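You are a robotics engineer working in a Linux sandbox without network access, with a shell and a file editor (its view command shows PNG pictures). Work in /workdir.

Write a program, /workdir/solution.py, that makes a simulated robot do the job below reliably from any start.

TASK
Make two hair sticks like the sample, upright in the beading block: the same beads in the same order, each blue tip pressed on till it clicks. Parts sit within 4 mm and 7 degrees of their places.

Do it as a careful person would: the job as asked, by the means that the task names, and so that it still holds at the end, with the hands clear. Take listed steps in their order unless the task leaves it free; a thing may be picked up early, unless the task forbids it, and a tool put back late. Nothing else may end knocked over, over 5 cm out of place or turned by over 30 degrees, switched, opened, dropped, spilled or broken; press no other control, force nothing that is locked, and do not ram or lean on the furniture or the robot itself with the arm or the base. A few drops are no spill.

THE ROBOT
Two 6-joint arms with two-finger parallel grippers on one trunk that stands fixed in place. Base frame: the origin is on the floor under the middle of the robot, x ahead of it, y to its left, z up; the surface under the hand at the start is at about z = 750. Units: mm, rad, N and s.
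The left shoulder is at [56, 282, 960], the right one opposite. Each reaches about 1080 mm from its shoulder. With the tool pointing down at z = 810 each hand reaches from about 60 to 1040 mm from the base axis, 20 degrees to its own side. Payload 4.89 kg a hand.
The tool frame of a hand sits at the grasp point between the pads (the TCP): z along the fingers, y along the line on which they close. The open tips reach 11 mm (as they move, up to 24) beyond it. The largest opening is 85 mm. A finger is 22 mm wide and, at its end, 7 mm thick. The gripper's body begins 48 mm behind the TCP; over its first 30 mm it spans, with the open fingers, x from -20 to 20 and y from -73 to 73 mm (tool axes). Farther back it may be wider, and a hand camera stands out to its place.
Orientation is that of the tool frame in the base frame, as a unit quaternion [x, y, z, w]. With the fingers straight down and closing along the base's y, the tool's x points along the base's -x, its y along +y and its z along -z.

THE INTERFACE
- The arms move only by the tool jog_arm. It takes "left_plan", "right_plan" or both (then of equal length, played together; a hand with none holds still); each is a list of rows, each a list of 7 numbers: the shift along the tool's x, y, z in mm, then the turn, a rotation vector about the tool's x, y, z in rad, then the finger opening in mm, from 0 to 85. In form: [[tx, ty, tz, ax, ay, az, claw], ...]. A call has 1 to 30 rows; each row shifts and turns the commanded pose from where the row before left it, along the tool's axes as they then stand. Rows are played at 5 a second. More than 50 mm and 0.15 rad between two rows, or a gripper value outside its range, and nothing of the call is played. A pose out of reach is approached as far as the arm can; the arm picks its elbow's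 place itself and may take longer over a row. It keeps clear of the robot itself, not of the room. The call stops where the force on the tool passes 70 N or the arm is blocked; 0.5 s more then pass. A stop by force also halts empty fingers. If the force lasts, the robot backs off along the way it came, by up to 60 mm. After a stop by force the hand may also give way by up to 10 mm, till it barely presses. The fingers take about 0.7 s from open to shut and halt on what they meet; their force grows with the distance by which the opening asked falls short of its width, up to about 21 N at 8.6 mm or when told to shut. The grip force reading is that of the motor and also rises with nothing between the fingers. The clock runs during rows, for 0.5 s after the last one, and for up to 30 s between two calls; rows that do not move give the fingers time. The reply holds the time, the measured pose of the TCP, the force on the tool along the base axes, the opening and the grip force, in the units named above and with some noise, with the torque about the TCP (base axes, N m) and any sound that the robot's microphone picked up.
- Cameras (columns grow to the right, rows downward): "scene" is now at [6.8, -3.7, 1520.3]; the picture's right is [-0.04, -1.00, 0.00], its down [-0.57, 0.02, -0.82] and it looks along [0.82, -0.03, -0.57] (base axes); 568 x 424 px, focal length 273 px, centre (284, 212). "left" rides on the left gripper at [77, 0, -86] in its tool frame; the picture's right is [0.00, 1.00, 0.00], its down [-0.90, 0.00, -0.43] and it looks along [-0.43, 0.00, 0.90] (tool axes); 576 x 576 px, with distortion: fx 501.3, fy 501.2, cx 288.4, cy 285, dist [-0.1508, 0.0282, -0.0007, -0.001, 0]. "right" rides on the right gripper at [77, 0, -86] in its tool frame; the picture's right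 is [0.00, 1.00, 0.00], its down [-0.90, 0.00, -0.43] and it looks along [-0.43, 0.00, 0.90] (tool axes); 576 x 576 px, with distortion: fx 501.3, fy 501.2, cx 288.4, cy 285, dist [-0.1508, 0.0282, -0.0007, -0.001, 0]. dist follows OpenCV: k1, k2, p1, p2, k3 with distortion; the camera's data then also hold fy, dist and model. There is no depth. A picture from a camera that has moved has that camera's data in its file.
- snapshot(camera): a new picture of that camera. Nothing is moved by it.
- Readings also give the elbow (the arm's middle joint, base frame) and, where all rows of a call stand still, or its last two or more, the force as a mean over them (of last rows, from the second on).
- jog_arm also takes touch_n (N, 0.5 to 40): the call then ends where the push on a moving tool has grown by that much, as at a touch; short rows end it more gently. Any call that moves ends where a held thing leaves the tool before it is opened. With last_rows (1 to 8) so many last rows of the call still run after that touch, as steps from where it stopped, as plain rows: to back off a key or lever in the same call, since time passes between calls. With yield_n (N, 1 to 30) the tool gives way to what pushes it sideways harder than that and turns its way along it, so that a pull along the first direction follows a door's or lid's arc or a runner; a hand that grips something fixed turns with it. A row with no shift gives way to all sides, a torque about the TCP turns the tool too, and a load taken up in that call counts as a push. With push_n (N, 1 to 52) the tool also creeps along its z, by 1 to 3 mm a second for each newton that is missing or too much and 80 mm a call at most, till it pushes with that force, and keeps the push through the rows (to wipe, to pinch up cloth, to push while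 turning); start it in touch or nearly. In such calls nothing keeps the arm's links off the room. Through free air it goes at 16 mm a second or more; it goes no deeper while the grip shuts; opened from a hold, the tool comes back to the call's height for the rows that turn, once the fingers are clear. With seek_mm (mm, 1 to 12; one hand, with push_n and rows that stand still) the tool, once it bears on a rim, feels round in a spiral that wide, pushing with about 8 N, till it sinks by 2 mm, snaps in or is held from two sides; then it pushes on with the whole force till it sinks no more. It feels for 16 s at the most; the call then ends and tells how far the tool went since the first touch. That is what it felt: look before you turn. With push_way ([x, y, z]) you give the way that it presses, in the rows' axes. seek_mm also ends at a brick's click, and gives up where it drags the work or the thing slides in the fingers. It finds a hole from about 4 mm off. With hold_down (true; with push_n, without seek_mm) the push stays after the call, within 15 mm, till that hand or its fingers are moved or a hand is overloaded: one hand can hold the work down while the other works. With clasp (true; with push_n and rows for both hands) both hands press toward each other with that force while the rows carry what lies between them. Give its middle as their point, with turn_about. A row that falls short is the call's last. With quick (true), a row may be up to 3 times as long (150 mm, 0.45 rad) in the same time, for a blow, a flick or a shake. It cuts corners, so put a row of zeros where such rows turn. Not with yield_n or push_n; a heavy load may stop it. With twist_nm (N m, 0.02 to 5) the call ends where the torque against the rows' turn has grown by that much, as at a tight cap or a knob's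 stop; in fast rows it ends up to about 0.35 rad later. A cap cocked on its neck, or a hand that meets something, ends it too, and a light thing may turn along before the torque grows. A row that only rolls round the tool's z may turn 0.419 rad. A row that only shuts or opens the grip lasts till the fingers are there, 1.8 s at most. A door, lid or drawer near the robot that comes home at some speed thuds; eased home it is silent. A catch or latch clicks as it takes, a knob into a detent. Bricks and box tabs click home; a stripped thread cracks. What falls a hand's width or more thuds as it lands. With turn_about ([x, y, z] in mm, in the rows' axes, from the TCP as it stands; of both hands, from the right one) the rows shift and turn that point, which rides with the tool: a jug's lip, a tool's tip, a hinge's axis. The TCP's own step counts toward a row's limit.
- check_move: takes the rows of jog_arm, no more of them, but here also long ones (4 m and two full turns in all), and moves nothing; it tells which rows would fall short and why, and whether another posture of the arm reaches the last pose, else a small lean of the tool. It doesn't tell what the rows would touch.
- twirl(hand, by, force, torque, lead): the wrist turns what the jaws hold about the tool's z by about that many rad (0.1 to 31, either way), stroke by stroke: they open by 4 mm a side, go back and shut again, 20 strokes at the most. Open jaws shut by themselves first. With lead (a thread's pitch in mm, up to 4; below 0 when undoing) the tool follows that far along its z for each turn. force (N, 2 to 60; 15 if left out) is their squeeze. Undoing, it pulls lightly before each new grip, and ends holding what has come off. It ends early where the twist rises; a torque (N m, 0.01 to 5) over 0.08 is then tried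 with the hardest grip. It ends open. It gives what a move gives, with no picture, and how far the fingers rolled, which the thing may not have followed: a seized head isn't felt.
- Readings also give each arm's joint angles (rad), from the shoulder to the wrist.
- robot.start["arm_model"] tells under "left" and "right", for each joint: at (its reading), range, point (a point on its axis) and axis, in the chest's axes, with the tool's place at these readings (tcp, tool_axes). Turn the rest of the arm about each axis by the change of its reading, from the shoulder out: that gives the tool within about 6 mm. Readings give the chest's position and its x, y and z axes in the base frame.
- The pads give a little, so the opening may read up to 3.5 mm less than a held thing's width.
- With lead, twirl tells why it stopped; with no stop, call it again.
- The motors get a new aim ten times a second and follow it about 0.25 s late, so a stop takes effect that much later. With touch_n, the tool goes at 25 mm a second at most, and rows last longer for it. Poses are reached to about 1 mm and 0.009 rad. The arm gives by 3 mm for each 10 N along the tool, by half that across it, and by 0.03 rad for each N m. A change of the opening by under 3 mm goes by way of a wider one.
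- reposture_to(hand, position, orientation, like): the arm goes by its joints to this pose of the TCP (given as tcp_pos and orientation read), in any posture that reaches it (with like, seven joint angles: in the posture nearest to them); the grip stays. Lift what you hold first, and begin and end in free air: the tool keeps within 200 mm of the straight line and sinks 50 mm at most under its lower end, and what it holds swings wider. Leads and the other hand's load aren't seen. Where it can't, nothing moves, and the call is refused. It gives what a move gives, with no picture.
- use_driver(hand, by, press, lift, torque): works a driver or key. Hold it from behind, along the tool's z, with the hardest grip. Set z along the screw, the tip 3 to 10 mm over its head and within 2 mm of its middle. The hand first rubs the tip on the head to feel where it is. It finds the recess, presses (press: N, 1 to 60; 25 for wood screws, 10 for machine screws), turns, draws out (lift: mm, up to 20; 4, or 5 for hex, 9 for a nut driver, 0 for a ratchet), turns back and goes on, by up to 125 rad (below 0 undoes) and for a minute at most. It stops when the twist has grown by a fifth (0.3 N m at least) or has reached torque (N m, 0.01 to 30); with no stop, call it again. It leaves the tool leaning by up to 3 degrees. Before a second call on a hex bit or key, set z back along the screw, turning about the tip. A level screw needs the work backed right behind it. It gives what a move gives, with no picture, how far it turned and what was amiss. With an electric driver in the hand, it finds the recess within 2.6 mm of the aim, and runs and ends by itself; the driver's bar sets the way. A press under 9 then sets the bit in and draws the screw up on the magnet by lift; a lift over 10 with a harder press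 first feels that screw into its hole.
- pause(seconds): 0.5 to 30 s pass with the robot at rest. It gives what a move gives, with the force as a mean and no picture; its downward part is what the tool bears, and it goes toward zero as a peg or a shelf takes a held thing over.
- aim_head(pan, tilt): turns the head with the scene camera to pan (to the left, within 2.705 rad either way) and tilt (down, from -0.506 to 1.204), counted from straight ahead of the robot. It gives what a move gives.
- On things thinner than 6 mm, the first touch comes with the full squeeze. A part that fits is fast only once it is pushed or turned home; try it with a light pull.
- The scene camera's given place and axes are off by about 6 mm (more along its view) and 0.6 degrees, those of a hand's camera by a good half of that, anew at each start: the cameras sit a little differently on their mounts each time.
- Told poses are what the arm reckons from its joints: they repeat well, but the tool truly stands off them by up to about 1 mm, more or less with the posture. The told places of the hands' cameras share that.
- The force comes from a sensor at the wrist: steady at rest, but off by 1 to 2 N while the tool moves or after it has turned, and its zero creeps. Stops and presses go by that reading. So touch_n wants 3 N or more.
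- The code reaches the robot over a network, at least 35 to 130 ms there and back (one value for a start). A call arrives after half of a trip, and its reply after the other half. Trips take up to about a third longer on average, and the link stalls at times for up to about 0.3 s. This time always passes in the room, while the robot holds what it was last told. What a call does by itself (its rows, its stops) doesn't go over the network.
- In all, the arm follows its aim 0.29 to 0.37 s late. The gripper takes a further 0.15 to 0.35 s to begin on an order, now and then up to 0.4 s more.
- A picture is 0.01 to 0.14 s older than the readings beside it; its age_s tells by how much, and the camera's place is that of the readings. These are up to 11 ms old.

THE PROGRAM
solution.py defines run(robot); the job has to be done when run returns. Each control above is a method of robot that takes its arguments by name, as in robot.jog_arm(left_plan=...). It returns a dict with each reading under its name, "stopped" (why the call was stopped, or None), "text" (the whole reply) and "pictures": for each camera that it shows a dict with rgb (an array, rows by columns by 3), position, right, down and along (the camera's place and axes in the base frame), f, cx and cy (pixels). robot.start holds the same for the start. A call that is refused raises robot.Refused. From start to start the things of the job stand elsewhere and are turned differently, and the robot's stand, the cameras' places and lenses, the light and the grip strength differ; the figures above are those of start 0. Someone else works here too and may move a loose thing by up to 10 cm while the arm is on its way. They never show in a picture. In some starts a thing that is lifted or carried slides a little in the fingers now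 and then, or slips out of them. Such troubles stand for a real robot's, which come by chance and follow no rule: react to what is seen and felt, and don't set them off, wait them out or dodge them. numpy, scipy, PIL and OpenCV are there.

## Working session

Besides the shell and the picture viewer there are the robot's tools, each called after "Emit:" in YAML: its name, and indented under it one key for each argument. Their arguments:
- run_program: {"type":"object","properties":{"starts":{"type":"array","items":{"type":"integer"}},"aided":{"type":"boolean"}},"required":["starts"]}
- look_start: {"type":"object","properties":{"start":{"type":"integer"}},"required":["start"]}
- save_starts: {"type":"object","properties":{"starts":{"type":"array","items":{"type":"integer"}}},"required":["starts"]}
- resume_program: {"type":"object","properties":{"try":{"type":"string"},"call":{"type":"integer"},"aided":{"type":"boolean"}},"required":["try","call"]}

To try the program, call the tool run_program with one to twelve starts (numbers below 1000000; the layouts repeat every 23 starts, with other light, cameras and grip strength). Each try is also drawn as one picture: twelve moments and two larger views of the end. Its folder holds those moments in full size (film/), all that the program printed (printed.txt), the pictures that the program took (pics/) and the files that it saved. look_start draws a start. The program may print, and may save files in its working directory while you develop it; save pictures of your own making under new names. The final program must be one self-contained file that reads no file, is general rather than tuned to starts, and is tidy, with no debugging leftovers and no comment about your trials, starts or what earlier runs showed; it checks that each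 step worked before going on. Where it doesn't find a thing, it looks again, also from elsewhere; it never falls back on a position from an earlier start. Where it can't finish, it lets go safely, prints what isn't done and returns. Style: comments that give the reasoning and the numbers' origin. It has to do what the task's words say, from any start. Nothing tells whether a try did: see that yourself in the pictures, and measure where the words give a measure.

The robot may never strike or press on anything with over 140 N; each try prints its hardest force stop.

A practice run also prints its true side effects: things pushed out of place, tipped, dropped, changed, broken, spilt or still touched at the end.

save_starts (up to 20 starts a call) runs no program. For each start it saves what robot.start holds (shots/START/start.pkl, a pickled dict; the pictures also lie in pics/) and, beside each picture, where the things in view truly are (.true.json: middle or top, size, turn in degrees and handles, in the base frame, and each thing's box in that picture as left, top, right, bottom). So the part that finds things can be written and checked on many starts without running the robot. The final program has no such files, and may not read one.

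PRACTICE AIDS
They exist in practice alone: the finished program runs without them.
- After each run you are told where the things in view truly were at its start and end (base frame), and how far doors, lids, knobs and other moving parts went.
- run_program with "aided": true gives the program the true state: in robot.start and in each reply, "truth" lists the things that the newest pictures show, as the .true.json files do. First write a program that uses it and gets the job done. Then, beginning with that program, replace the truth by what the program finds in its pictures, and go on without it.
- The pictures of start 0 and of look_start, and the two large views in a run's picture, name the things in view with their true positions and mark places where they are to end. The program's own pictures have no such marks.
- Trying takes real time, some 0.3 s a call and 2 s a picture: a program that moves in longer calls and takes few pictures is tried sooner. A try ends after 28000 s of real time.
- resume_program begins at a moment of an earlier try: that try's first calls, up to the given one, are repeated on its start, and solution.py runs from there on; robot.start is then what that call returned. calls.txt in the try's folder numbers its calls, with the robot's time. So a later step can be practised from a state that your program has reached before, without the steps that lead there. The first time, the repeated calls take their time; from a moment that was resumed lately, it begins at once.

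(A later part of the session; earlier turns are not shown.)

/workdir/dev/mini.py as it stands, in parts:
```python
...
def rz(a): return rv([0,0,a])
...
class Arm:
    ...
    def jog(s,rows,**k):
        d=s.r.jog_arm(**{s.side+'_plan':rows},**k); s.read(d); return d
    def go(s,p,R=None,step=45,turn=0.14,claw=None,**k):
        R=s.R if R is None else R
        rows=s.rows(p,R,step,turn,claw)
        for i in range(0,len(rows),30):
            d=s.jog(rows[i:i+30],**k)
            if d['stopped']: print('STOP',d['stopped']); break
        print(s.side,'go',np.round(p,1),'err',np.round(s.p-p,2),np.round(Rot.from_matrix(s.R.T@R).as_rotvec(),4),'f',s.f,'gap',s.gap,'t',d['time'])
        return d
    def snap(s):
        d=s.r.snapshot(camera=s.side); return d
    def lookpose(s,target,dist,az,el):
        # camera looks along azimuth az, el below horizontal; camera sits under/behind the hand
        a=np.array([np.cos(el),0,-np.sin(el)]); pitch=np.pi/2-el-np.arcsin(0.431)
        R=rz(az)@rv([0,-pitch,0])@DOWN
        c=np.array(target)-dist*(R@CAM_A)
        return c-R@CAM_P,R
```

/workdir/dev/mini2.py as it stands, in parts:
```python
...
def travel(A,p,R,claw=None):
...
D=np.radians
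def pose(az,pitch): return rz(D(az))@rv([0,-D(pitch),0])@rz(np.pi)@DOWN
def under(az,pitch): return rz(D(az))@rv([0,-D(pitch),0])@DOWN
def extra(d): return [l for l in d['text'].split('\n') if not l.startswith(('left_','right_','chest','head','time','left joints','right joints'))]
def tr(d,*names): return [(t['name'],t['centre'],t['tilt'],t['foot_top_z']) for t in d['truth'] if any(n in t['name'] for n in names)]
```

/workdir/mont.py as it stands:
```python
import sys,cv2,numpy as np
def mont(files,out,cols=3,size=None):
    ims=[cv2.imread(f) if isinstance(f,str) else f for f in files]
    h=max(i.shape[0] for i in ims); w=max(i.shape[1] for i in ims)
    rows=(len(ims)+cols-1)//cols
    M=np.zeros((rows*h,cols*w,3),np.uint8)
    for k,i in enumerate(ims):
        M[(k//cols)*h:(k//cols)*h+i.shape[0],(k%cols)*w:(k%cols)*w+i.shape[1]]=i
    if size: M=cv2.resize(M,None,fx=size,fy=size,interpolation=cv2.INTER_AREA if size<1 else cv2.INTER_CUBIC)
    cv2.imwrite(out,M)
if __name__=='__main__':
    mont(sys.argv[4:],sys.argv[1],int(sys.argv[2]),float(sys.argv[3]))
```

```bash
cd /workdir; R=$(ls -d runs/* | tail -1); cat $R/printed.txt; ls $R/pics/*.png; python3 mont.py pics/a.png 3 1 $(ls $R/pics/*.png | tail -7 | head -6)
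```

```text
right go [ 560 -200  900] err [-0.1  0.   0.8] [0.002 0.    0.   ] f [ 0.3 -0.1 -0.5] gap 85.1 t 1.8
zero [ 560.  -200.1  899.8] [0.0, 1.0, 0.001, 0.001]
zero [ 560.  -200.1  899.8] [0.0, 1.0, 0.001, 0.001]
zero [ 560.  -200.1  899.8] [0.0, 1.0, 0.001, 0.001]
zero [ 560.  -200.1  899.8] [0.0, 1.0, 0.001, 0.001]
zero [ 560.  -200.1  899.8] [0.0, 1.0, 0.001, 0.001]
x.3 [ 560.  -200.1  899.8] [0.0, 1.0, 0.001, 0.001]
x.3 [ 560.  -200.1  899.8] [0.0, 1.0, 0.001, 0.001]
x.3 [ 558.8 -200.   899.9] [0.0, 1.0, 0.001, 0.001]
x.3 [ 558.8 -200.1  899.9] [0.0, 1.0, 0.001, 0.001]
x.3 [ 558.8 -200.1  899.9] [0.0, 1.0, 0.001, 0.001]
x.3 [ 557.8 -200.1  899.9] [0.0, 1.0, 0.001, 0.001]
y.3 [ 557.8 -200.1  899.9] [0.0, 1.0, 0.001, 0.001]
y.3 [ 557.8 -200.1  899.9] [0.0, 1.0, 0.001, 0.001]
y.3 [ 558.  -199.   899.8] [0.0, 1.0, 0.001, 0.001]
y.3 [ 558.  -199.   899.8] [0.0, 1.0, 0.001, 0.001]
y.3 [ 558.  -199.   899.8] [0.0, 1.0, 0.001, 0.001]
y.3 [ 557.8 -198.   899.8] [0.0, 1.0, 0.001, 0.001]
right go [ 600 -230  880] err [ 0.  -0.6  0.1] [-0.002 -0.004  0.   ] f [ 0.   0.  -0.2] gap 85.1 t 18.9
pause [ 600.  -230.6  880. ] [-0.3  0.2 -0.3]
pause [ 600.  -230.6  880.1] [-0.1  0.5 -0.5]
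pause [ 600.  -230.6  880.1] [ 0.   0.  -0.1]
right travel [ 720. -130.  830.] q6 0.11 0.23 err [0.3 1.7 0.3] [ 0.002 -0.002  0.006]
right go [ 720. -130.  830.] err [ 0.  -0.6  0.1] [ 0.004  0.    -0.004] f [0.  0.4 0.3] gap 20.0 t 24.7
right go [ 720.  -130.   786.3] err [ 0.1 -0.6  0.7] [ 0.004  0.    -0.004] f [ 0.6 -0.2 -0.2] gap 20.0 t 25.6
STOP stopped in row 14 (right hand): the force on the tool changed by as much as was asked; the commanded pose now lies on the row's line, as far along as the tool got
right go [ 720.1 -130.6  778. ] err [-0.4  0.   4.2] [-0.006  0.    -0.004] f [0.1 0.  0.8] gap 20.0 t 29.0
down corner z 757.9000000000001 ["stopped in row 14 (right hand): the force on the tool changed by as much as was asked; the commanded pose now lies on the row's line, as far along as the tool got"]
  corner z 757.9 [0.  0.2 0.3]
  corner z 757.9 [-0.1  0.4  0.1]
  corner z 758.8 [ 0.1  0.  -0.4]
  corner z 758.8 [ 0.1  0.3 -0.2]
right go [ 720 -130  850] err [-0.1  0.4 -0.5] [0.002 0.004 0.008] f [-0.1  0.4 -0.6] gap 20.0 t 38.2
right travel [ 720. -130.  830.] q6 0.22 -2.91 err [ 0.2 -0.3  0.6] [ 0.0051  0.0033 -0.0025]
right go [ 720. -130.  830.] err [ 0.1 -0.4  0.7] [-0.0013 -0.0049  0.0038] f [-3.   0.2  2.3] gap 20.0 t 45.9
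right go [ 720.  -130.   787.9] err [-0.5   0.1  -0.52] [-0.0006  0.0033 -0.0044] f [-3.2  0.4  2.3] gap 20.0 t 46.8
STOP stopped in row 13 (right hand): the force on the tool changed by as much as was asked; the commanded pose now lies on the row's line, as far along as the tool got
right go [ 719.5 -129.9  778.4] err [0.3 0.2 5.4] [-0.0006  0.0033 -0.0044] f [0.8 0.  0.8] gap 20.0 t 49.9
38 corner z 757.8790624587743 ["stopped in row 13 (right hand): the force on the tool changed by as much as was asked; the commanded pose now lies on the row's line, as far along as the tool got"]
  corner z 757.98 [ 0.6 -0.1  0.2]
  corner z 757.98 [ 0.2 -0.1  0.2]
  corner z 758.98 [ 0.3  0.1 -0.7]
  corner z 758.88 [ 0.5 -0.2 -0.7]
right go [ 720 -130  850] err [-0.3  0.6 -0.2] [-0.0006 -0.003  -0.0044] f [-0.4  0.  -0.8] gap 20.0 t 59.0
right travel [ 720. -130.  830.] q6 -2.91 -2.98 err [ 0.1 -0.3  0.1] [-0.0067  0.0017  0.0077]
right go [ 720. -130.  830.] err [0.  0.  0.3] [ 0.0055 -0.     -0.0015] f [-0.8 -1.  -0.4] gap 20.0 t 61.5
right go [ 720.  -130.   783.7] err [0.1  0.1  0.12] [-0.001  -0.      0.0017] f [-0.1 -1.3 -0.6] gap 20.0 t 62.7
STOP stopped in row 15 (right hand): the arm was blocked (forearm on something outside); the commanded pose is now the measured one
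right go [ 720.1 -129.9  774.8] err [ 1.2  0.4 22.6] [-0.0017 -0.009  -0.001 ] f [ 0.2 -0.2 -0.2] gap 20.0 t 66.9
60 corner z 775.7237205583712 ['the right forearm leant on something, up to 78 N', 'hardest press of base, trunk or arm so far: 78 N', 'stops so far: 1', 'stopped in row 15 (right hand): the arm was blocked (forearm on something outside); the commanded pose is now the measured one']
  corner z 775.82 [ 0.1 -0.2 -0.7]
  corner z 775.82 [ 0.2 -0.1 -0.8]
  corner z 776.72 [ 0.1 -0.4 -0.3]
  corner z 776.72 [ 0.3 -0.5 -0.4]
right go [ 720 -130  850] err [ 0.1 -0.4 -0.5] [-0.0017 -0.0018 -0.001 ] f [-0.3 -0.2 -0.4] gap 20.0 t 76.1
right travel [ 600. -200. 1000.] q6 -2.98 0.15 err [0.5 0.6 1.1] [-0.002 -0.004  0.002]
right go [ 600. -200. 1000.] err [-0.4  0.5  0.3] [-0.002 -0.004  0.004] f [ 4.   0.8 -2.7] gap 85.1 t 85.5
left go [600 150 900] err [-0.2  0.2 -0.2] [0.002 0.    0.002] f [-0.1  0.9 -0.8] gap 19.5 t 87.7
right travel [552.4 -99.8 949.2] q6 0.15 1.93 err [ 1.11  0.06 -0.44] [0.0136 0.0032 0.0013]
right go [552.4 -99.8 949.2] err [-0.09  0.06 -0.54] [-0.0095 -0.0079  0.0034] f [ 7.   2.6 -4. ] gap 85.1 t 94.8
L [599.8 150.2 899.8] [[-9.999980e-01 -1.999996e-03 -1.999996e-06]
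 [-1.999996e-03  9.999960e-01  1.999996e-03]
 [-1.999996e-06  1.999996e-03 -9.999980e-01]]
left go [600 150 900] err [-0.2  0.2 -0.2] [0.0015 0.0013 0.0032] f [0.5 3.5 2.9] gap 19.5 t 97.7
L [599.8 150.2 899.8] [[-0.17049648 -0.98535744 -0.00128805]
 [-0.98535744  0.17049448  0.00153006]
 [-0.00128805  0.00153006 -0.999998  ]]
runs/006_start0/pics/000_left.png
runs/006_start0/pics/000_right.png
runs/006_start0/pics/000_scene.png
runs/006_start0/pics/041_right.png
runs/006_start0/pics/058_right.png
runs/006_start0/pics/075_right.png
runs/006_start0/pics/085_right.png
runs/006_start0/pics/086_left.png
runs/006_start0/pics/088_right.png
runs/006_start0/pics/091_right.png
runs/006_start0/pics/092_left.png
runs/006_start0/pics/094_right.png
runs/006_start0/pics/095_left.png
```

View /workdir/pics/a.png

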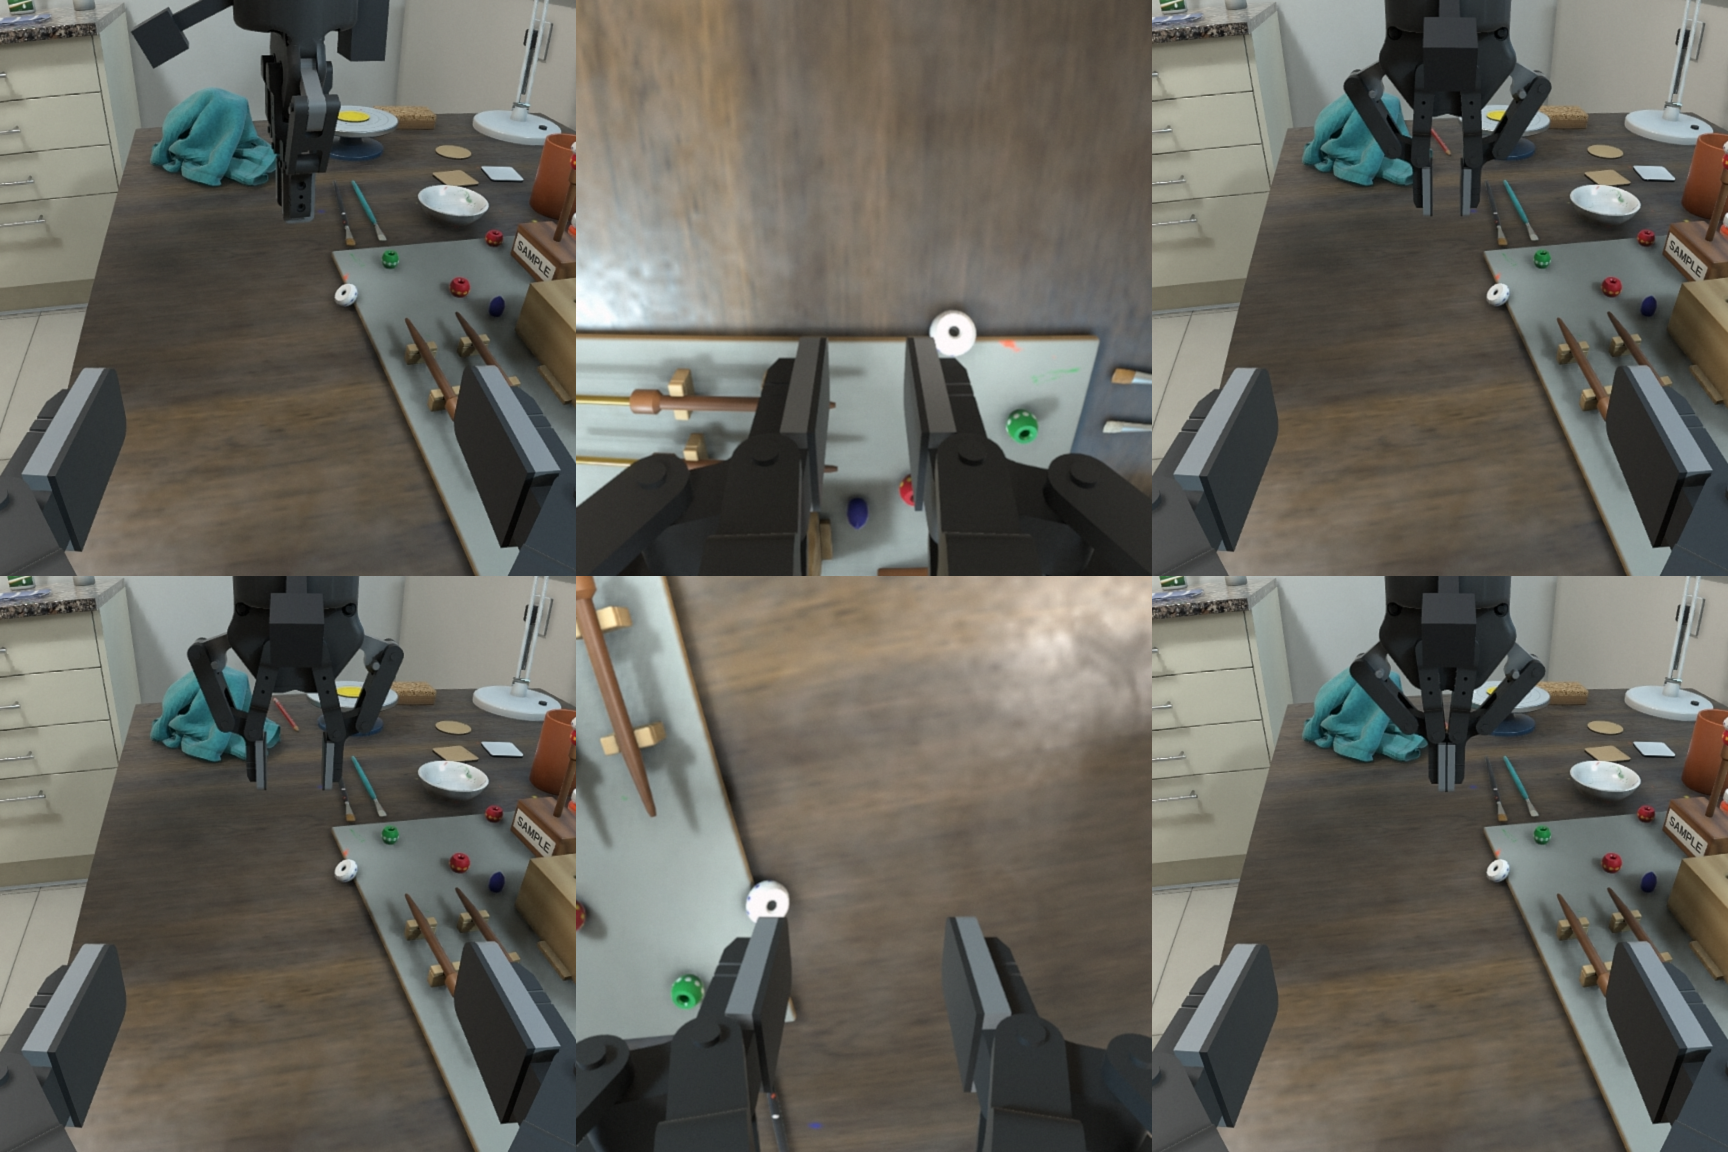

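```bash
cd /workdir; cat > dev/geo.py <<'E'
import json,cv2,numpy as np
class V:
    def __init__(s,f):
        c=json.load(open(f+'.json')); s.im=cv2.imread(f+'.png'); s.c=np.array(c['position']); s.R=np.array([c['right'],c['down'],c['along']])
        s.K=np.array([[c['f'],0,c['cx']],[0,c.get('fy',c['f']),c['cy']],[0,0,1]]); s.d=np.array(c.get('dist',[0]*5),float)
    def proj(s,P):
        P=np.asarray(P,float); q=(P.reshape(-1,3)-s.c)@s.R.T
        return cv2.projectPoints(q,np.zeros(3),np.zeros(3),s.K,s.d)[0].reshape(P.shape[:-1]+(2,))
    def ray(s,uv):
        q=cv2.undistortPoints(np.array(uv,float).reshape(-1,1,2),s.K,s.d)[:,0]; return np.c_[q,np.ones(len(q))]@s.R
    def hit(s,uv,ax,val):
        r=s.ray(uv); return s.c+r*((val-s.c[ax])/r[:,ax])[:,None]
    def ortho(s,o,a,b,w,h,k,grid=10):
        u,v=np.meshgrid(np.arange(int(w*k))/k-w/2,np.arange(int(h*k))/k-h/2)
        uv=s.proj(np.array(o)+u[...,None]*a+v[...,None]*b).astype(np.float32)
        im=cv2.remap(s.im,uv[...,0],uv[...,1],cv2.INTER_CUBIC); g=im.copy()
        if grid:
            for x in np.arange(-(w/2//grid)*grid,w/2,grid): g[:,int((x+w/2)*k)]=(255,255,0) if x else (0,0,255)
            for y in np.arange(-(h/2//grid)*grid,h/2,grid): g[int((y+h/2)*k)]=(255,255,0) if y else (0,0,255)
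        return cv2.addWeighted(im,.65,g,.35,0)
E
cd dev; python3 - <<'E'
from geo import *
import sys; sys.path.append('..')
from mont import mont
np.set_printoptions(precision=1,suppress=True)
v=V('../runs/006_start0/pics/085_right')
for n,uv,y in (('cam',[(132,33),(158,67),(187,47),(163,10),(205,0)],140),('box',[(352,60),(385,57),(388,0),(338,55)],135),('base',[(238,20),(335,20),(270,35)],150)):
    P=v.hit(uv,1,y); print(n,np.c_[599.8-P[:,0],899.8-P[:,2]].tolist())
v=V('../runs/006_start0/pics/088_right'); X,Y,Z=np.eye(3)
a=v.ortho([599.8,150.2,959.8],np.array([.985,-.17,0]),-Z,180,200,3)
v=V('../runs/006_start0/pics/091_right')
b=v.ortho([599.8,150.2,959.8],np.array([.985,-.17,0]),-Z,180,200,3)
v=V('../runs/006_start0/pics/085_right')
c=v.ortho([579.8,150.2,959.8],X,-Z,200,200,3)
v=V('../runs/005_start0/pics/016_left')
s=v.ortho([742,50,774],Y,X,180,40,9.333,5)
v=V('../runs/005_start0/pics/005_left')
t=v.ortho([882,200,900],Z,Y,105,35,16,5)
w=1679
cv2.imwrite('../pics/a.png',np.vstack([np.hstack([a,b,c])[:,:w],s[:,:w],t[:,:w]]))
v=V('../runs/005_start0/pics/011_left')
print('block',v.hit([(144,221),(431,220),(425,335),(152,337),(206,280),(369,280),(191,280),(221,280)],2,810))
print('cleat',v.hit([(252,195),(322,195),(322,207)],2,766))
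v=V('../runs/005_start0/pics/009_left')
print('sample top',v.hit([(349,393),(451,393),(448,446),(350,447),(402,422)],2,798))
print('board',v.hit([(494,139),(100,139),(200,439),(487,350)],2,758))
E
```

```text
cam [[97.07673101439212, -101.6099664447587], [84.64271771239078, -81.73318556943059], [66.86157199619333, -92.10719396982245], [78.45268602175963, -112.97534237785544], [54.77491334186186, -117.27644366021013]]
box [[-30.439897718101633, -82.5891288692327], [-51.24476533483528, -84.26526916308842], [-50.244145928389344, -117.04325467119133], [-21.587598468511146, -85.62523552381685]]
base [[36.054454674931776, -104.81260763142359], [-22.73102194185617, -103.9368109255879], [17.163929029840688, -95.69131547868051]]
block [[795.2 -21.2 810. ]
 [795.1 118.6 810. ]
 [854.6 119.6 810. ]
 [855.4 -21.6 810. ]
 [825.    8.1 810. ]
 [825.2  89.1 810. ]
 [825.    0.6 810. ]
 [825.   15.6 810. ]]
cleat [[786.9  28.6 766. ]
 [787.   68.  766. ]
 [793.8  68.1 766. ]]
sample top [[859.  159.1 798. ]
 [860.5 237.5 798. ]
 [904.4 238.3 798. ]
 [903.1 161.  798. ]
 [883.1 200.5 798. ]]
board [[665.2 278.7 758. ]
 [665.3 -35.4 758. ]
 [915.2  38.3 758. ]
 [838.2 280.5 758. ]]
```

View /workdir/pics/a.png

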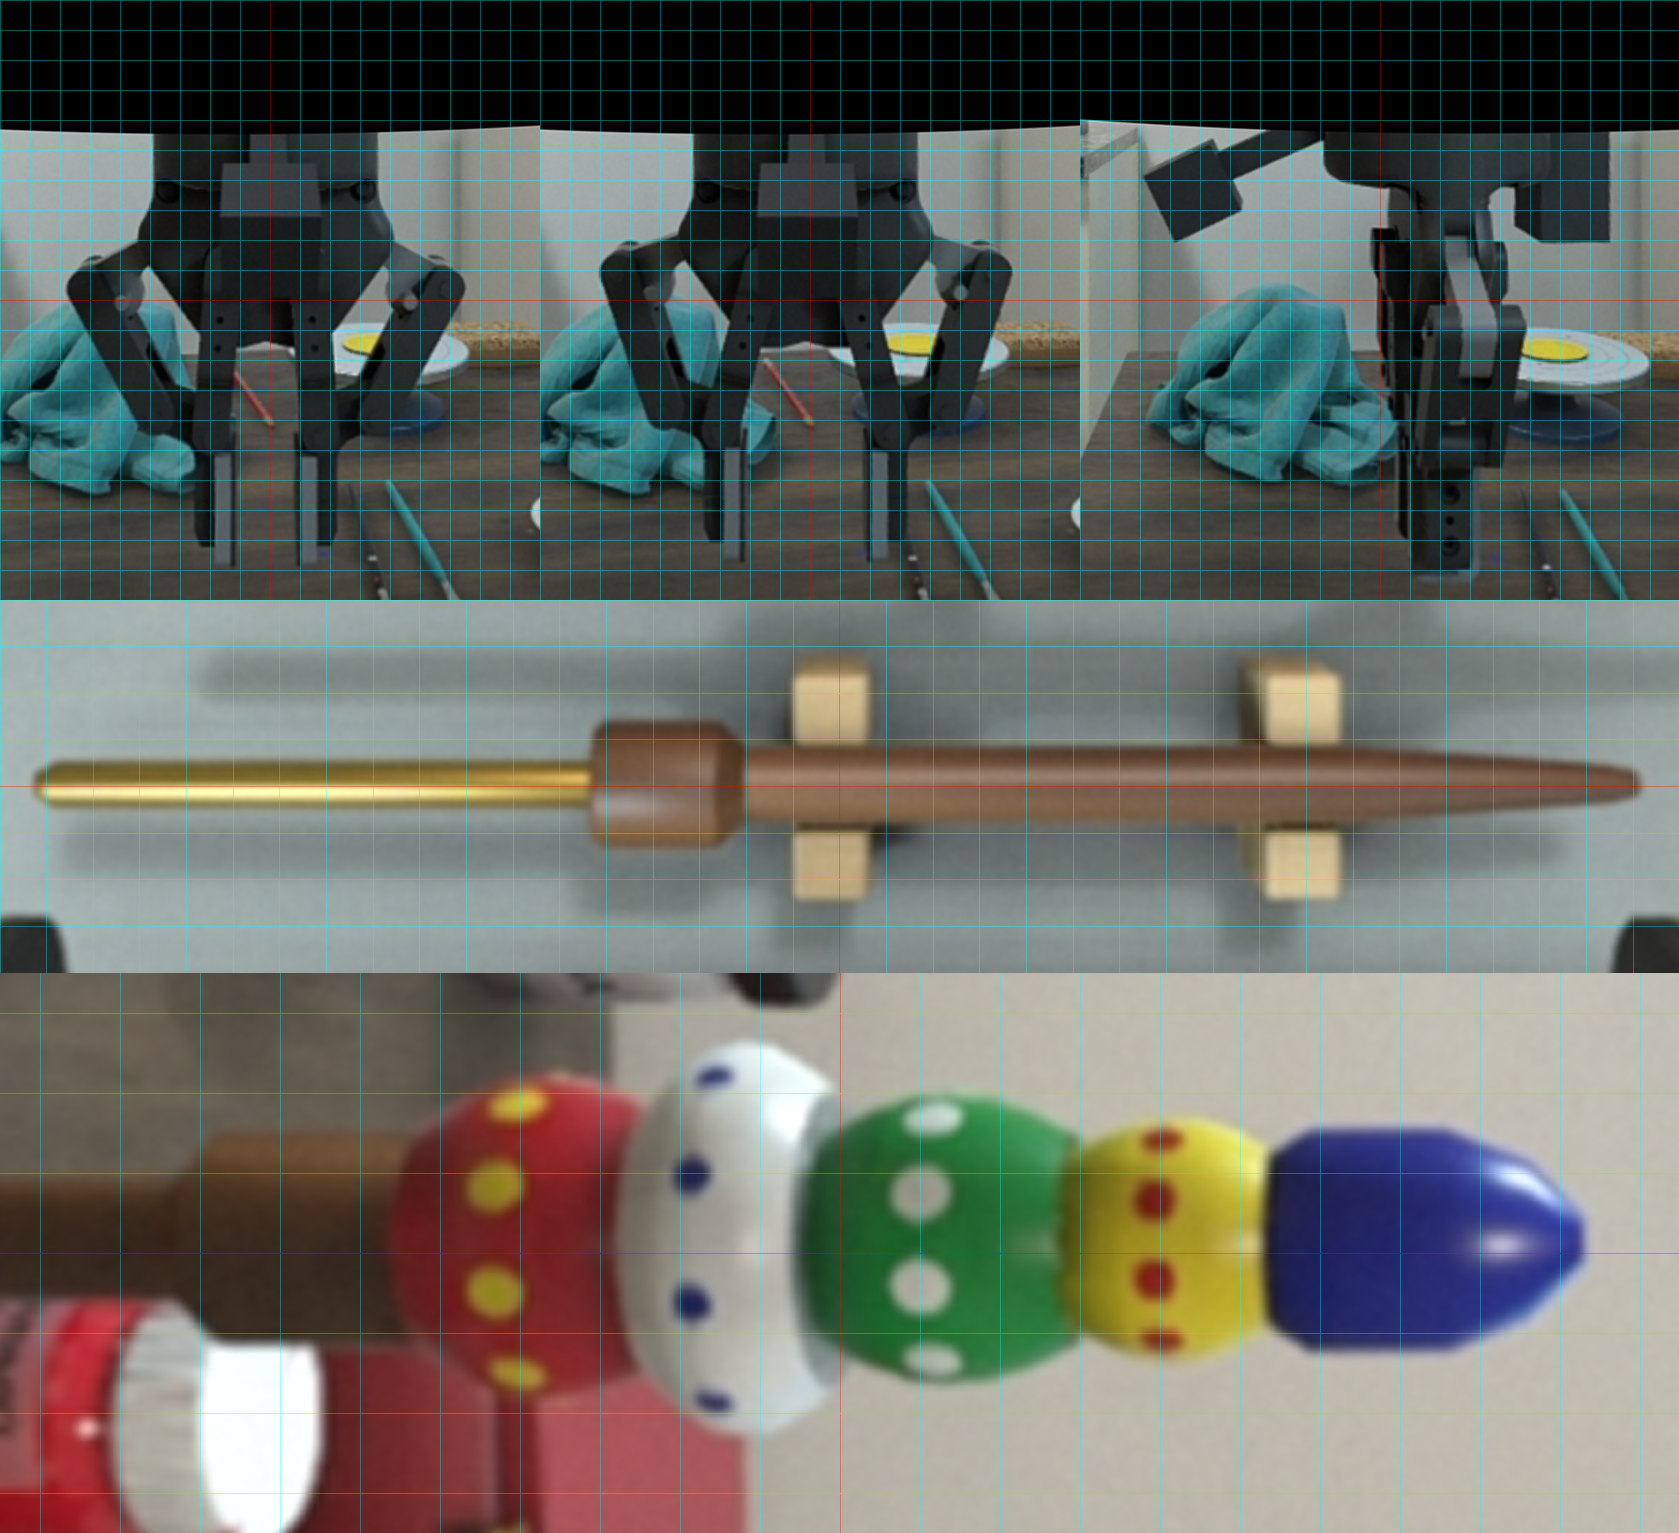

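```bash
cd /workdir; cat dev/mini.py dev/mini2.py | sed 's/^        print(s.side,.go.*$/        pass/; s/^    print(A.side,.travel.*$/    pass/' > dev/base.py; cat >> dev/base.py <<'E'
def show(A,d,tag,*names): print(tag,'t',d['time'],A.p,'f',A.f,'gap',A.gap,'grip',d[A.side+'_gripper_force'],extra(d),tr(d,*names) if names else '')
def grip(A,c): A.claw=c; return A.jog([[0,0,0,0,0,0,c]])
def fine(A,p,R):
    for i in range(3):
        A.go(p,R)
        if np.abs(A.p-p).max()<0.65: break
def pick(A,c,R,width,floor,g=None):
    c=np.array(c,float)
    if g is None:
        up=R[2]; corner=np.array([-11*np.sign(up[0]),0,24.3]); d=np.array([np.sign(up[0]),0,-1.]); m=(c[2]-floor-1.2)/(d@up); g=corner+m*d
    p=c-R@g
    travel(A,[p[0],p[1],max(A.p[2],p[2]+80)],R,claw=width+12); A.go(p+[0,0,40],R); A.snap(); fine(A,p+[0,0,15],R); d=A.go(p,R,step=3,touch_n=4); show(A,d,'down'); A.snap()
    d=grip(A,0); show(A,d,'shut'); A.go(p+[0,0,40],R,step=10); A.snap(); return g
E
cp dev/base.py solution.py; cat >> solution.py <<'E'
def run(robot):
    L=Arm(robot,'left'); A=Arm(robot,'right')
    g=pick(A,[742,26,774],pose(90,45),14,758,np.array([-2,0,15.]))
    A.go([720,-20,960]); R=under(20,45)
    travel(A,np.array([825,10,810+108.5+15])-R@g,R); d=A.snap(); print(tr(d,'stick'))
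    d=A.go(A.p-[0,0,75],R,step=3,touch_n=5); show(A,d,'insert'); d=A.snap(); print(tr(d,'stick'))
    grip(A,35); d=A.snap(); print(tr(d,'stick'))
    A.go(A.p-rz(D(20))@[60,0,-40],R); d=A.snap(); print(tr(d,'stick'))
    top=max(t['foot_top_z'][1] for t in d['truth'] if t['name']=='hair stick')
    for name,c,w,h in (('round',[851,-165,765.5],18,15),('small',[899,-86,764],15,12),('tip',[718,-58,765],14,14)):
        A.go([750,-100,960])
        g=pick(A,c,pose(0,38),w,758); print(g)
        A.go([A.p[0],A.p[1],980]); R=pose(0,38)
        for off in ([-45,-35,10],[-45,35,10],[-20,0,10],[0,0,6]):
            fine(A,np.array([825,10,top+h/2])+off-R@g,R); d=A.snap()
        print(tr(d,name,'stick'))
        d=A.go(A.p-[0,0,36],R,step=2,touch_n=4); show(A,d,'thread'); d=A.snap(); print(tr(d,name,'stick'))
        if name=='tip':
            for i in range(14):
                d=A.jog([[*map(float,A.R.T@[0,0,-1]),0,0,0,0]]); show(A,d,'press')
                if 'click' in d['text']: break
            d=A.snap(); print(tr(d,name,'stick'))
        d=grip(A,w+14); show(A,d,'open'); A.go(A.p+[-50,0,30]); d=A.snap(); print(tr(d,name,'stick'))
    A.go([650,-200,1000])
    p,R=L.lookpose([825,10,880],200,D(-30),D(15)); travel(L,p,R); L.snap()
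E
```

```text
(no output)
```

Emit:
run_program:
  starts: [0]
  aided: true

```text
start 0: the program ran to its end; ended at 133 s after 121 calls; force stops 0; side effects: none; picture: runs/007_start0/film.png
truly, at the start (base frame, mm): hair stick middle [695.0, 50.0, 774.0], turned 0.0 degrees; barrel bead middle [769.0, 182.0, 765.0], turned 97.0 degrees; disc bead middle [659.0, 196.0, 759.0], turned 74.0 degrees; round bead middle [718.0, 241.0, 765.0], turned -4.0 degrees; hair stick middle [742.0, 50.0, 774.0], turned 0.0 degrees; barrel bead middle [853.0, 265.0, 765.0], turned -75.0 degrees; disc bead middle [905.0, 64.0, 763.0], turned -78.0 degrees; round bead middle [851.0, -165.0, 765.0], turned -13.0 degrees; small bead middle [899.0, -86.0, 764.0], turned -134.0 degrees; pointed tip middle [790.0, 146.0, 767.0], turned 167.0 degrees; pointed tip middle [718.0, -58.0, 767.0], turned -176.0 degrees; flat paint brush middle [705.0, 385.0, 754.0], turned -98.0 degrees; resin brush middle [738.0, 385.0, 753.0], turned -94.0 degrees; mixing dish middle [840.0, 350.0, 763.0], turned -60.0 degrees; painted t-shirt middle [553.0, 589.0, 782.0], its own corners (two of the hem, then the upper outer ends) [[474.0, 585.0, 751.0], [546.0, 593.0, 751.0], [602.0, 491.0, 751.0], [498.0, 666.0, 751.0]], the middle of its top edge [637.0, 567.0, 755.0], 20% lying open; sample middle [882.0, 200.0, 852.0], turned -90.0 degrees
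truly, at the end (base frame, mm): hair stick middle [695.0, 50.0, 774.0], turned 0.0 degrees; disc bead middle [659.0, 196.0, 759.0], turned 73.0 degrees; small bead middle [887.0, 4.0, 764.0], turned -60.0 degrees; hair stick middle [826.0, 10.0, 850.0], turned 33.0 degrees; disc bead middle [905.0, 64.0, 763.0], turned -78.0 degrees; round bead middle [825.0, 10.0, 883.0], turned -33.0 degrees; small bead middle [825.0, 10.0, 897.0], turned -131.0 degrees; pointed tip middle [826.0, 10.0, 936.0], turned -175.0 degrees; beading block middle [825.0, 50.0, 784.0], turned -90.0 degrees; small project board middle [790.0, 50.0, 762.0], turned -90.0 degrees; sample middle [882.0, 200.0, 852.0], turned -90.0 degrees; white paint jar lid middle [972.0, 105.0, 785.0], turned -98.0 degrees; wooden liner brush middle [715.0, -295.0, 753.0], turned 103.0 degrees; blue paint jar lid middle [825.0, -225.0, 785.0], turned -80.0 degrees; white paint jar middle [972.0, 105.0, 768.0], turned -98.0 degrees; blue paint jar middle [825.0, -225.0, 768.0], turned -80.0 degrees
-6.86798123  0.         20.16798123]
[('hair stick', [695.0, 50.0, 774.0], 90, [766.0, 782.0]), ('hair stick', [826.0, 10.0, 850.0], 0, [766.0, 935.0]), ('pointed tip', [790.0, 146.0, 767.0], 0, [758.0, 777.0]), ('pointed tip', [825.0, 9.0, 951.0], 0, [941.0, 961.0])]
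STOP stopped in row 8 (right hand): the force on the tool changed by as much as was asked; the commanded pose now lies on the row's line, as far along as the tool got
thread t 109.9 [817.6   9.4 958.4] f [0.6 0.2 0.5] gap 14.1 grip 20.4 ["stopped in row 8 (right hand): the force on the tool changed by as much as was asked; the commanded pose now lies on the row's line, as far along as the tool got"] 
[('hair stick', [695.0, 50.0, 774.0], 90, [766.0, 782.0]), ('hair stick', [825.0, 9.0, 850.0], 0, [766.0, 935.0]), ('pointed tip', [790.0, 146.0, 767.0], 0, [758.0, 777.0]), ('pointed tip', [825.0, 9.0, 941.0], 1, [932.0, 951.0])]
press t 110.9 [818.8   9.3 958.4] f [0.4 0.1 1.3] gap 14.1 grip 20.6 [] 
press t 111.9 [818.3   9.4 958.3] f [0.3 0.3 2.7] gap 14.1 grip 20.6 [] 
press t 112.8 [818.    9.4 958.2] f [0.2 0.2 4.4] gap 14.1 grip 20.5 [] 
press t 113.8 [818.3   9.6 958. ] f [ 0.3 -0.1  5.9] gap 14.1 grip 21.4 [] 
press t 114.7 [818.    9.8 957.7] f [-0.1 -0.2  7.1] gap 14.1 grip 20.9 [] 
press t 115.6 [818.    9.8 957.7] f [ 0.5 -0.7  6.8] gap 14.1 grip 21.4 [] 
press t 116.6 [817.8  10.  957.2] f [ 0.3 -0.4  8.4] gap 14.1 grip 20.8 [] 
press t 117.5 [818.7  10.  956.3] f [0.5 0.  9.5] gap 14.1 grip 20.2 [] 
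press t 118.4 [818.4   9.5 954.3] f [0.3 0.1 7.2] gap 14.1 grip 21.1 ['heard: snap'] 
press t 119.4 [818.3   9.6 953.2] f [0.5 0.5 6.8] gap 14.1 grip 21.3 [] 
press t 120.3 [818.1   9.8 952.7] f [ 0.1 -0.2  8.4] gap 14.1 grip 21.1 [] 
press t 121.3 [818.6  10.  952.6] f [ 0.5  0.2 10. ] gap 14.1 grip 20.2 [] 
press t 122.2 [818.4   9.5 952.5] f [ 0.4  0.6 11. ] gap 14.1 grip 20.8 [] 
press t 123.1 [818.1  10.  952.3] f [ 0.2  0.3 11.8] gap 14.1 grip 20.4 [] 
[('hair stick', [695.0, 50.0, 774.0], 90, [766.0, 782.0]), ('hair stick', [826.0, 10.0, 850.0], 0, [766.0, 934.0]), ('pointed tip', [790.0, 146.0, 767.0], 0, [758.0, 777.0]), ('pointed tip', [825.0, 10.0, 935.0], 1, [926.0, 945.0])]
open t 125.4 [817.4  10.  952.6] f [0.3 0.3 0.5] gap 28.0 grip 0.0 [] 
[('hair stick', [695.0, 50.0, 774.0], 90, [766.0, 782.0]), ('hair stick', [826.0, 10.0, 850.0], 0, [766.0, 935.0]), ('pointed tip', [790.0, 146.0, 767.0], 0, [758.0, 777.0]), ('pointed tip', [826.0, 10.0, 936.0], 0, [926.0, 945.0])]
```

```bash
cd /workdir; R=$(ls -d runs/* | tail -1); sed "s/('hair stick', \[695.0, 50.0, 774.0\], 90, \[766.0, 782.0\]), //; s/\.0//g" $R/printed.txt; ls $R/pics/*.png | wc -l; python3 mont.py pics/a.png 6 0.55 $(ls $R/pics/*.png | tail -n +4)
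```

```text
down t 11.2 [742.8  16.4 786. ] f [-0.6 -0.3  1.4] gap 25.6 grip 0 [] 
shut t 12.6 [742.7  16.5 785.9] f [ 0.1 -0.2 -0.2] gap 13.1 grip 20.6 [] 
[('hair stick', [825, 9, 907], 1, [823, 992])]
STOP stopped in row 22 (right hand): the force on the tool changed by as much as was asked; the commanded pose now lies on the row's line, as far along as the tool got
insert t 27.1 [813.4   6.3 885.1] f [1.2 0.4 0.4] gap 13.1 grip 20.7 ["stopped in row 22 (right hand): the force on the tool changed by as much as was asked; the commanded pose now lies on the row's line, as far along as the tool got"] 
[('hair stick', [825, 10, 850], 0, [766, 935])]
[('hair stick', [825, 10, 850], 0, [766, 935])]
[('hair stick', [825, 10, 850], 0, [766, 935])]
down t 42.5 [ 844.  -165.2  785.7] f [ 0.5  0.1 -0.2] gap 30.4 grip 0 [] 
shut t 43.9 [ 844.  -165.2  785.7] f [0.5 0.2 0. ] gap 17.3 grip 20.9 [] 
[-6.51177271  0.         19.81177271]
[('round bead', [718, 241, 765], 0, [758, 773]), ('hair stick', [825, 10, 850], 0, [766, 935]), ('round bead', [825, 9, 948], 0, [941, 956])]
thread t 59.1 [818.6   9.8 931.9] f [ 0.1 -0.1 -0.3] gap 17.3 grip 20.7 [] 
[('round bead', [718, 241, 765], 0, [758, 773]), ('hair stick', [826, 10, 850], 0, [766, 935]), ('round bead', [826, 9, 912], 0, [904, 920])]
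open t 60.5 [818.5   9.8 931.8] f [ 0.  -0.1 -0.1] gap 32 grip 0.1 [] 
[('round bead', [718, 241, 765], 0, [758, 773]), ('hair stick', [826, 10, 850], 0, [766, 935]), ('round bead', [825, 10, 883], 0, [876, 891])]
down t 69.8 [891.9 -86.1 785.3] f [ 0.1 -0.4 -0.1] gap 27.2 grip 0.1 [] 
shut t 71.2 [892.  -86.4 785.5] f [-0.3  0.1  0.2] gap 14.7 grip 20.9 [] 
[-7.58039826  0.         20.88039826]
[('small bead', [887, 4, 764], 0, [758, 770]), ('hair stick', [826, 10, 850], 0, [766, 935]), ('small bead', [825, 9, 947], 0, [941, 953]), ('small project board', [790, 50, 762], 0, [750, 774])]
thread t 86.1 [817.8   9.3 932.3] f [ 0.1 -0.2  0.5] gap 14.7 grip 20.7 [] 
[('small bead', [887, 4, 764], 0, [758, 770]), ('hair stick', [825, 10, 850], 0, [766, 935]), ('small bead', [825, 9, 911], 0, [905, 917]), ('small project board', [790, 50, 762], 0, [750, 774])]
open t 87.7 [817.8   9.3 932.3] f [-0.1 -0.3  0.1] gap 28.8 grip 0 [] 
[('small bead', [887, 4, 764], 0, [758, 770]), ('hair stick', [826, 10, 850], 0, [766, 935]), ('small bead', [825, 9, 897], 0, [891, 903]), ('small project board', [790, 50, 762], 0, [750, 774])]
down t 97.5 [711.1 -57.4 784.6] f [ 0.3  0.7 -0.3] gap 25.9 grip 0.1 [] 
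shut t 99.1 [711.1 -57.4 784.9] f [-0.2  0.2 -0.1] gap 14.1 grip 20.4 [] 
[-6.86798123  0.         20.16798123]
[('hair stick', [826, 10, 850], 0, [766, 935]), ('pointed tip', [790, 146, 767], 0, [758, 777]), ('pointed tip', [825, 9, 951], 0, [941, 961])]
STOP stopped in row 8 (right hand): the force on the tool changed by as much as was asked; the commanded pose now lies on the row's line, as far along as the tool got
thread t 109.9 [817.6   9.4 958.4] f [0.6 0.2 0.5] gap 14.1 grip 20.4 ["stopped in row 8 (right hand): the force on the tool changed by as much as was asked; the commanded pose now lies on the row's line, as far along as the tool got"] 
[('hair stick', [825, 9, 850], 0, [766, 935]), ('pointed tip', [790, 146, 767], 0, [758, 777]), ('pointed tip', [825, 9, 941], 1, [932, 951])]
press t 110.9 [818.8   9.3 958.4] f [0.4 0.1 1.3] gap 14.1 grip 20.6 [] 
press t 111.9 [818.3   9.4 958.3] f [0.3 0.3 2.7] gap 14.1 grip 20.6 [] 
press t 112.8 [818.    9.4 958.2] f [0.2 0.2 4.4] gap 14.1 grip 20.5 [] 
press t 113.8 [818.3   9.6 958. ] f [ 0.3 -0.1  5.9] gap 14.1 grip 21.4 [] 
press t 114.7 [818.    9.8 957.7] f [-0.1 -0.2  7.1] gap 14.1 grip 20.9 [] 
press t 115.6 [818.    9.8 957.7] f [ 0.5 -0.7  6.8] gap 14.1 grip 21.4 [] 
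press t 116.6 [817.8  10.  957.2] f [ 0.3 -0.4  8.4] gap 14.1 grip 20.8 [] 
press t 117.5 [818.7  10.  956.3] f [0.5 0.  9.5] gap 14.1 grip 20.2 [] 
press t 118.4 [818.4   9.5 954.3] f [0.3 0.1 7.2] gap 14.1 grip 21.1 ['heard: snap'] 
press t 119.4 [818.3   9.6 953.2] f [0.5 0.5 6.8] gap 14.1 grip 21.3 [] 
press t 120.3 [818.1   9.8 952.7] f [ 0.1 -0.2  8.4] gap 14.1 grip 21.1 [] 
press t 121.3 [818.6  10.  952.6] f [ 0.5  0.2 10. ] gap 14.1 grip 20.2 [] 
press t 122.2 [818.4   9.5 952.5] f [ 0.4  0.6 11. ] gap 14.1 grip 20.8 [] 
press t 123.1 [818.1  10.  952.3] f [ 0.2  0.3 11.8] gap 14.1 grip 20.4 [] 
[('hair stick', [826, 10, 850], 0, [766, 934]), ('pointed tip', [790, 146, 767], 0, [758, 777]), ('pointed tip', [825, 10, 935], 1, [926, 945])]
open t 125.4 [817.4  10.  952.6] f [0.3 0.3 0.5] gap 28 grip 0 [] 
[('hair stick', [826, 10, 850], 0, [766, 935]), ('pointed tip', [790, 146, 767], 0, [758, 777]), ('pointed tip', [826, 10, 936], 0, [926, 945])]
39
```

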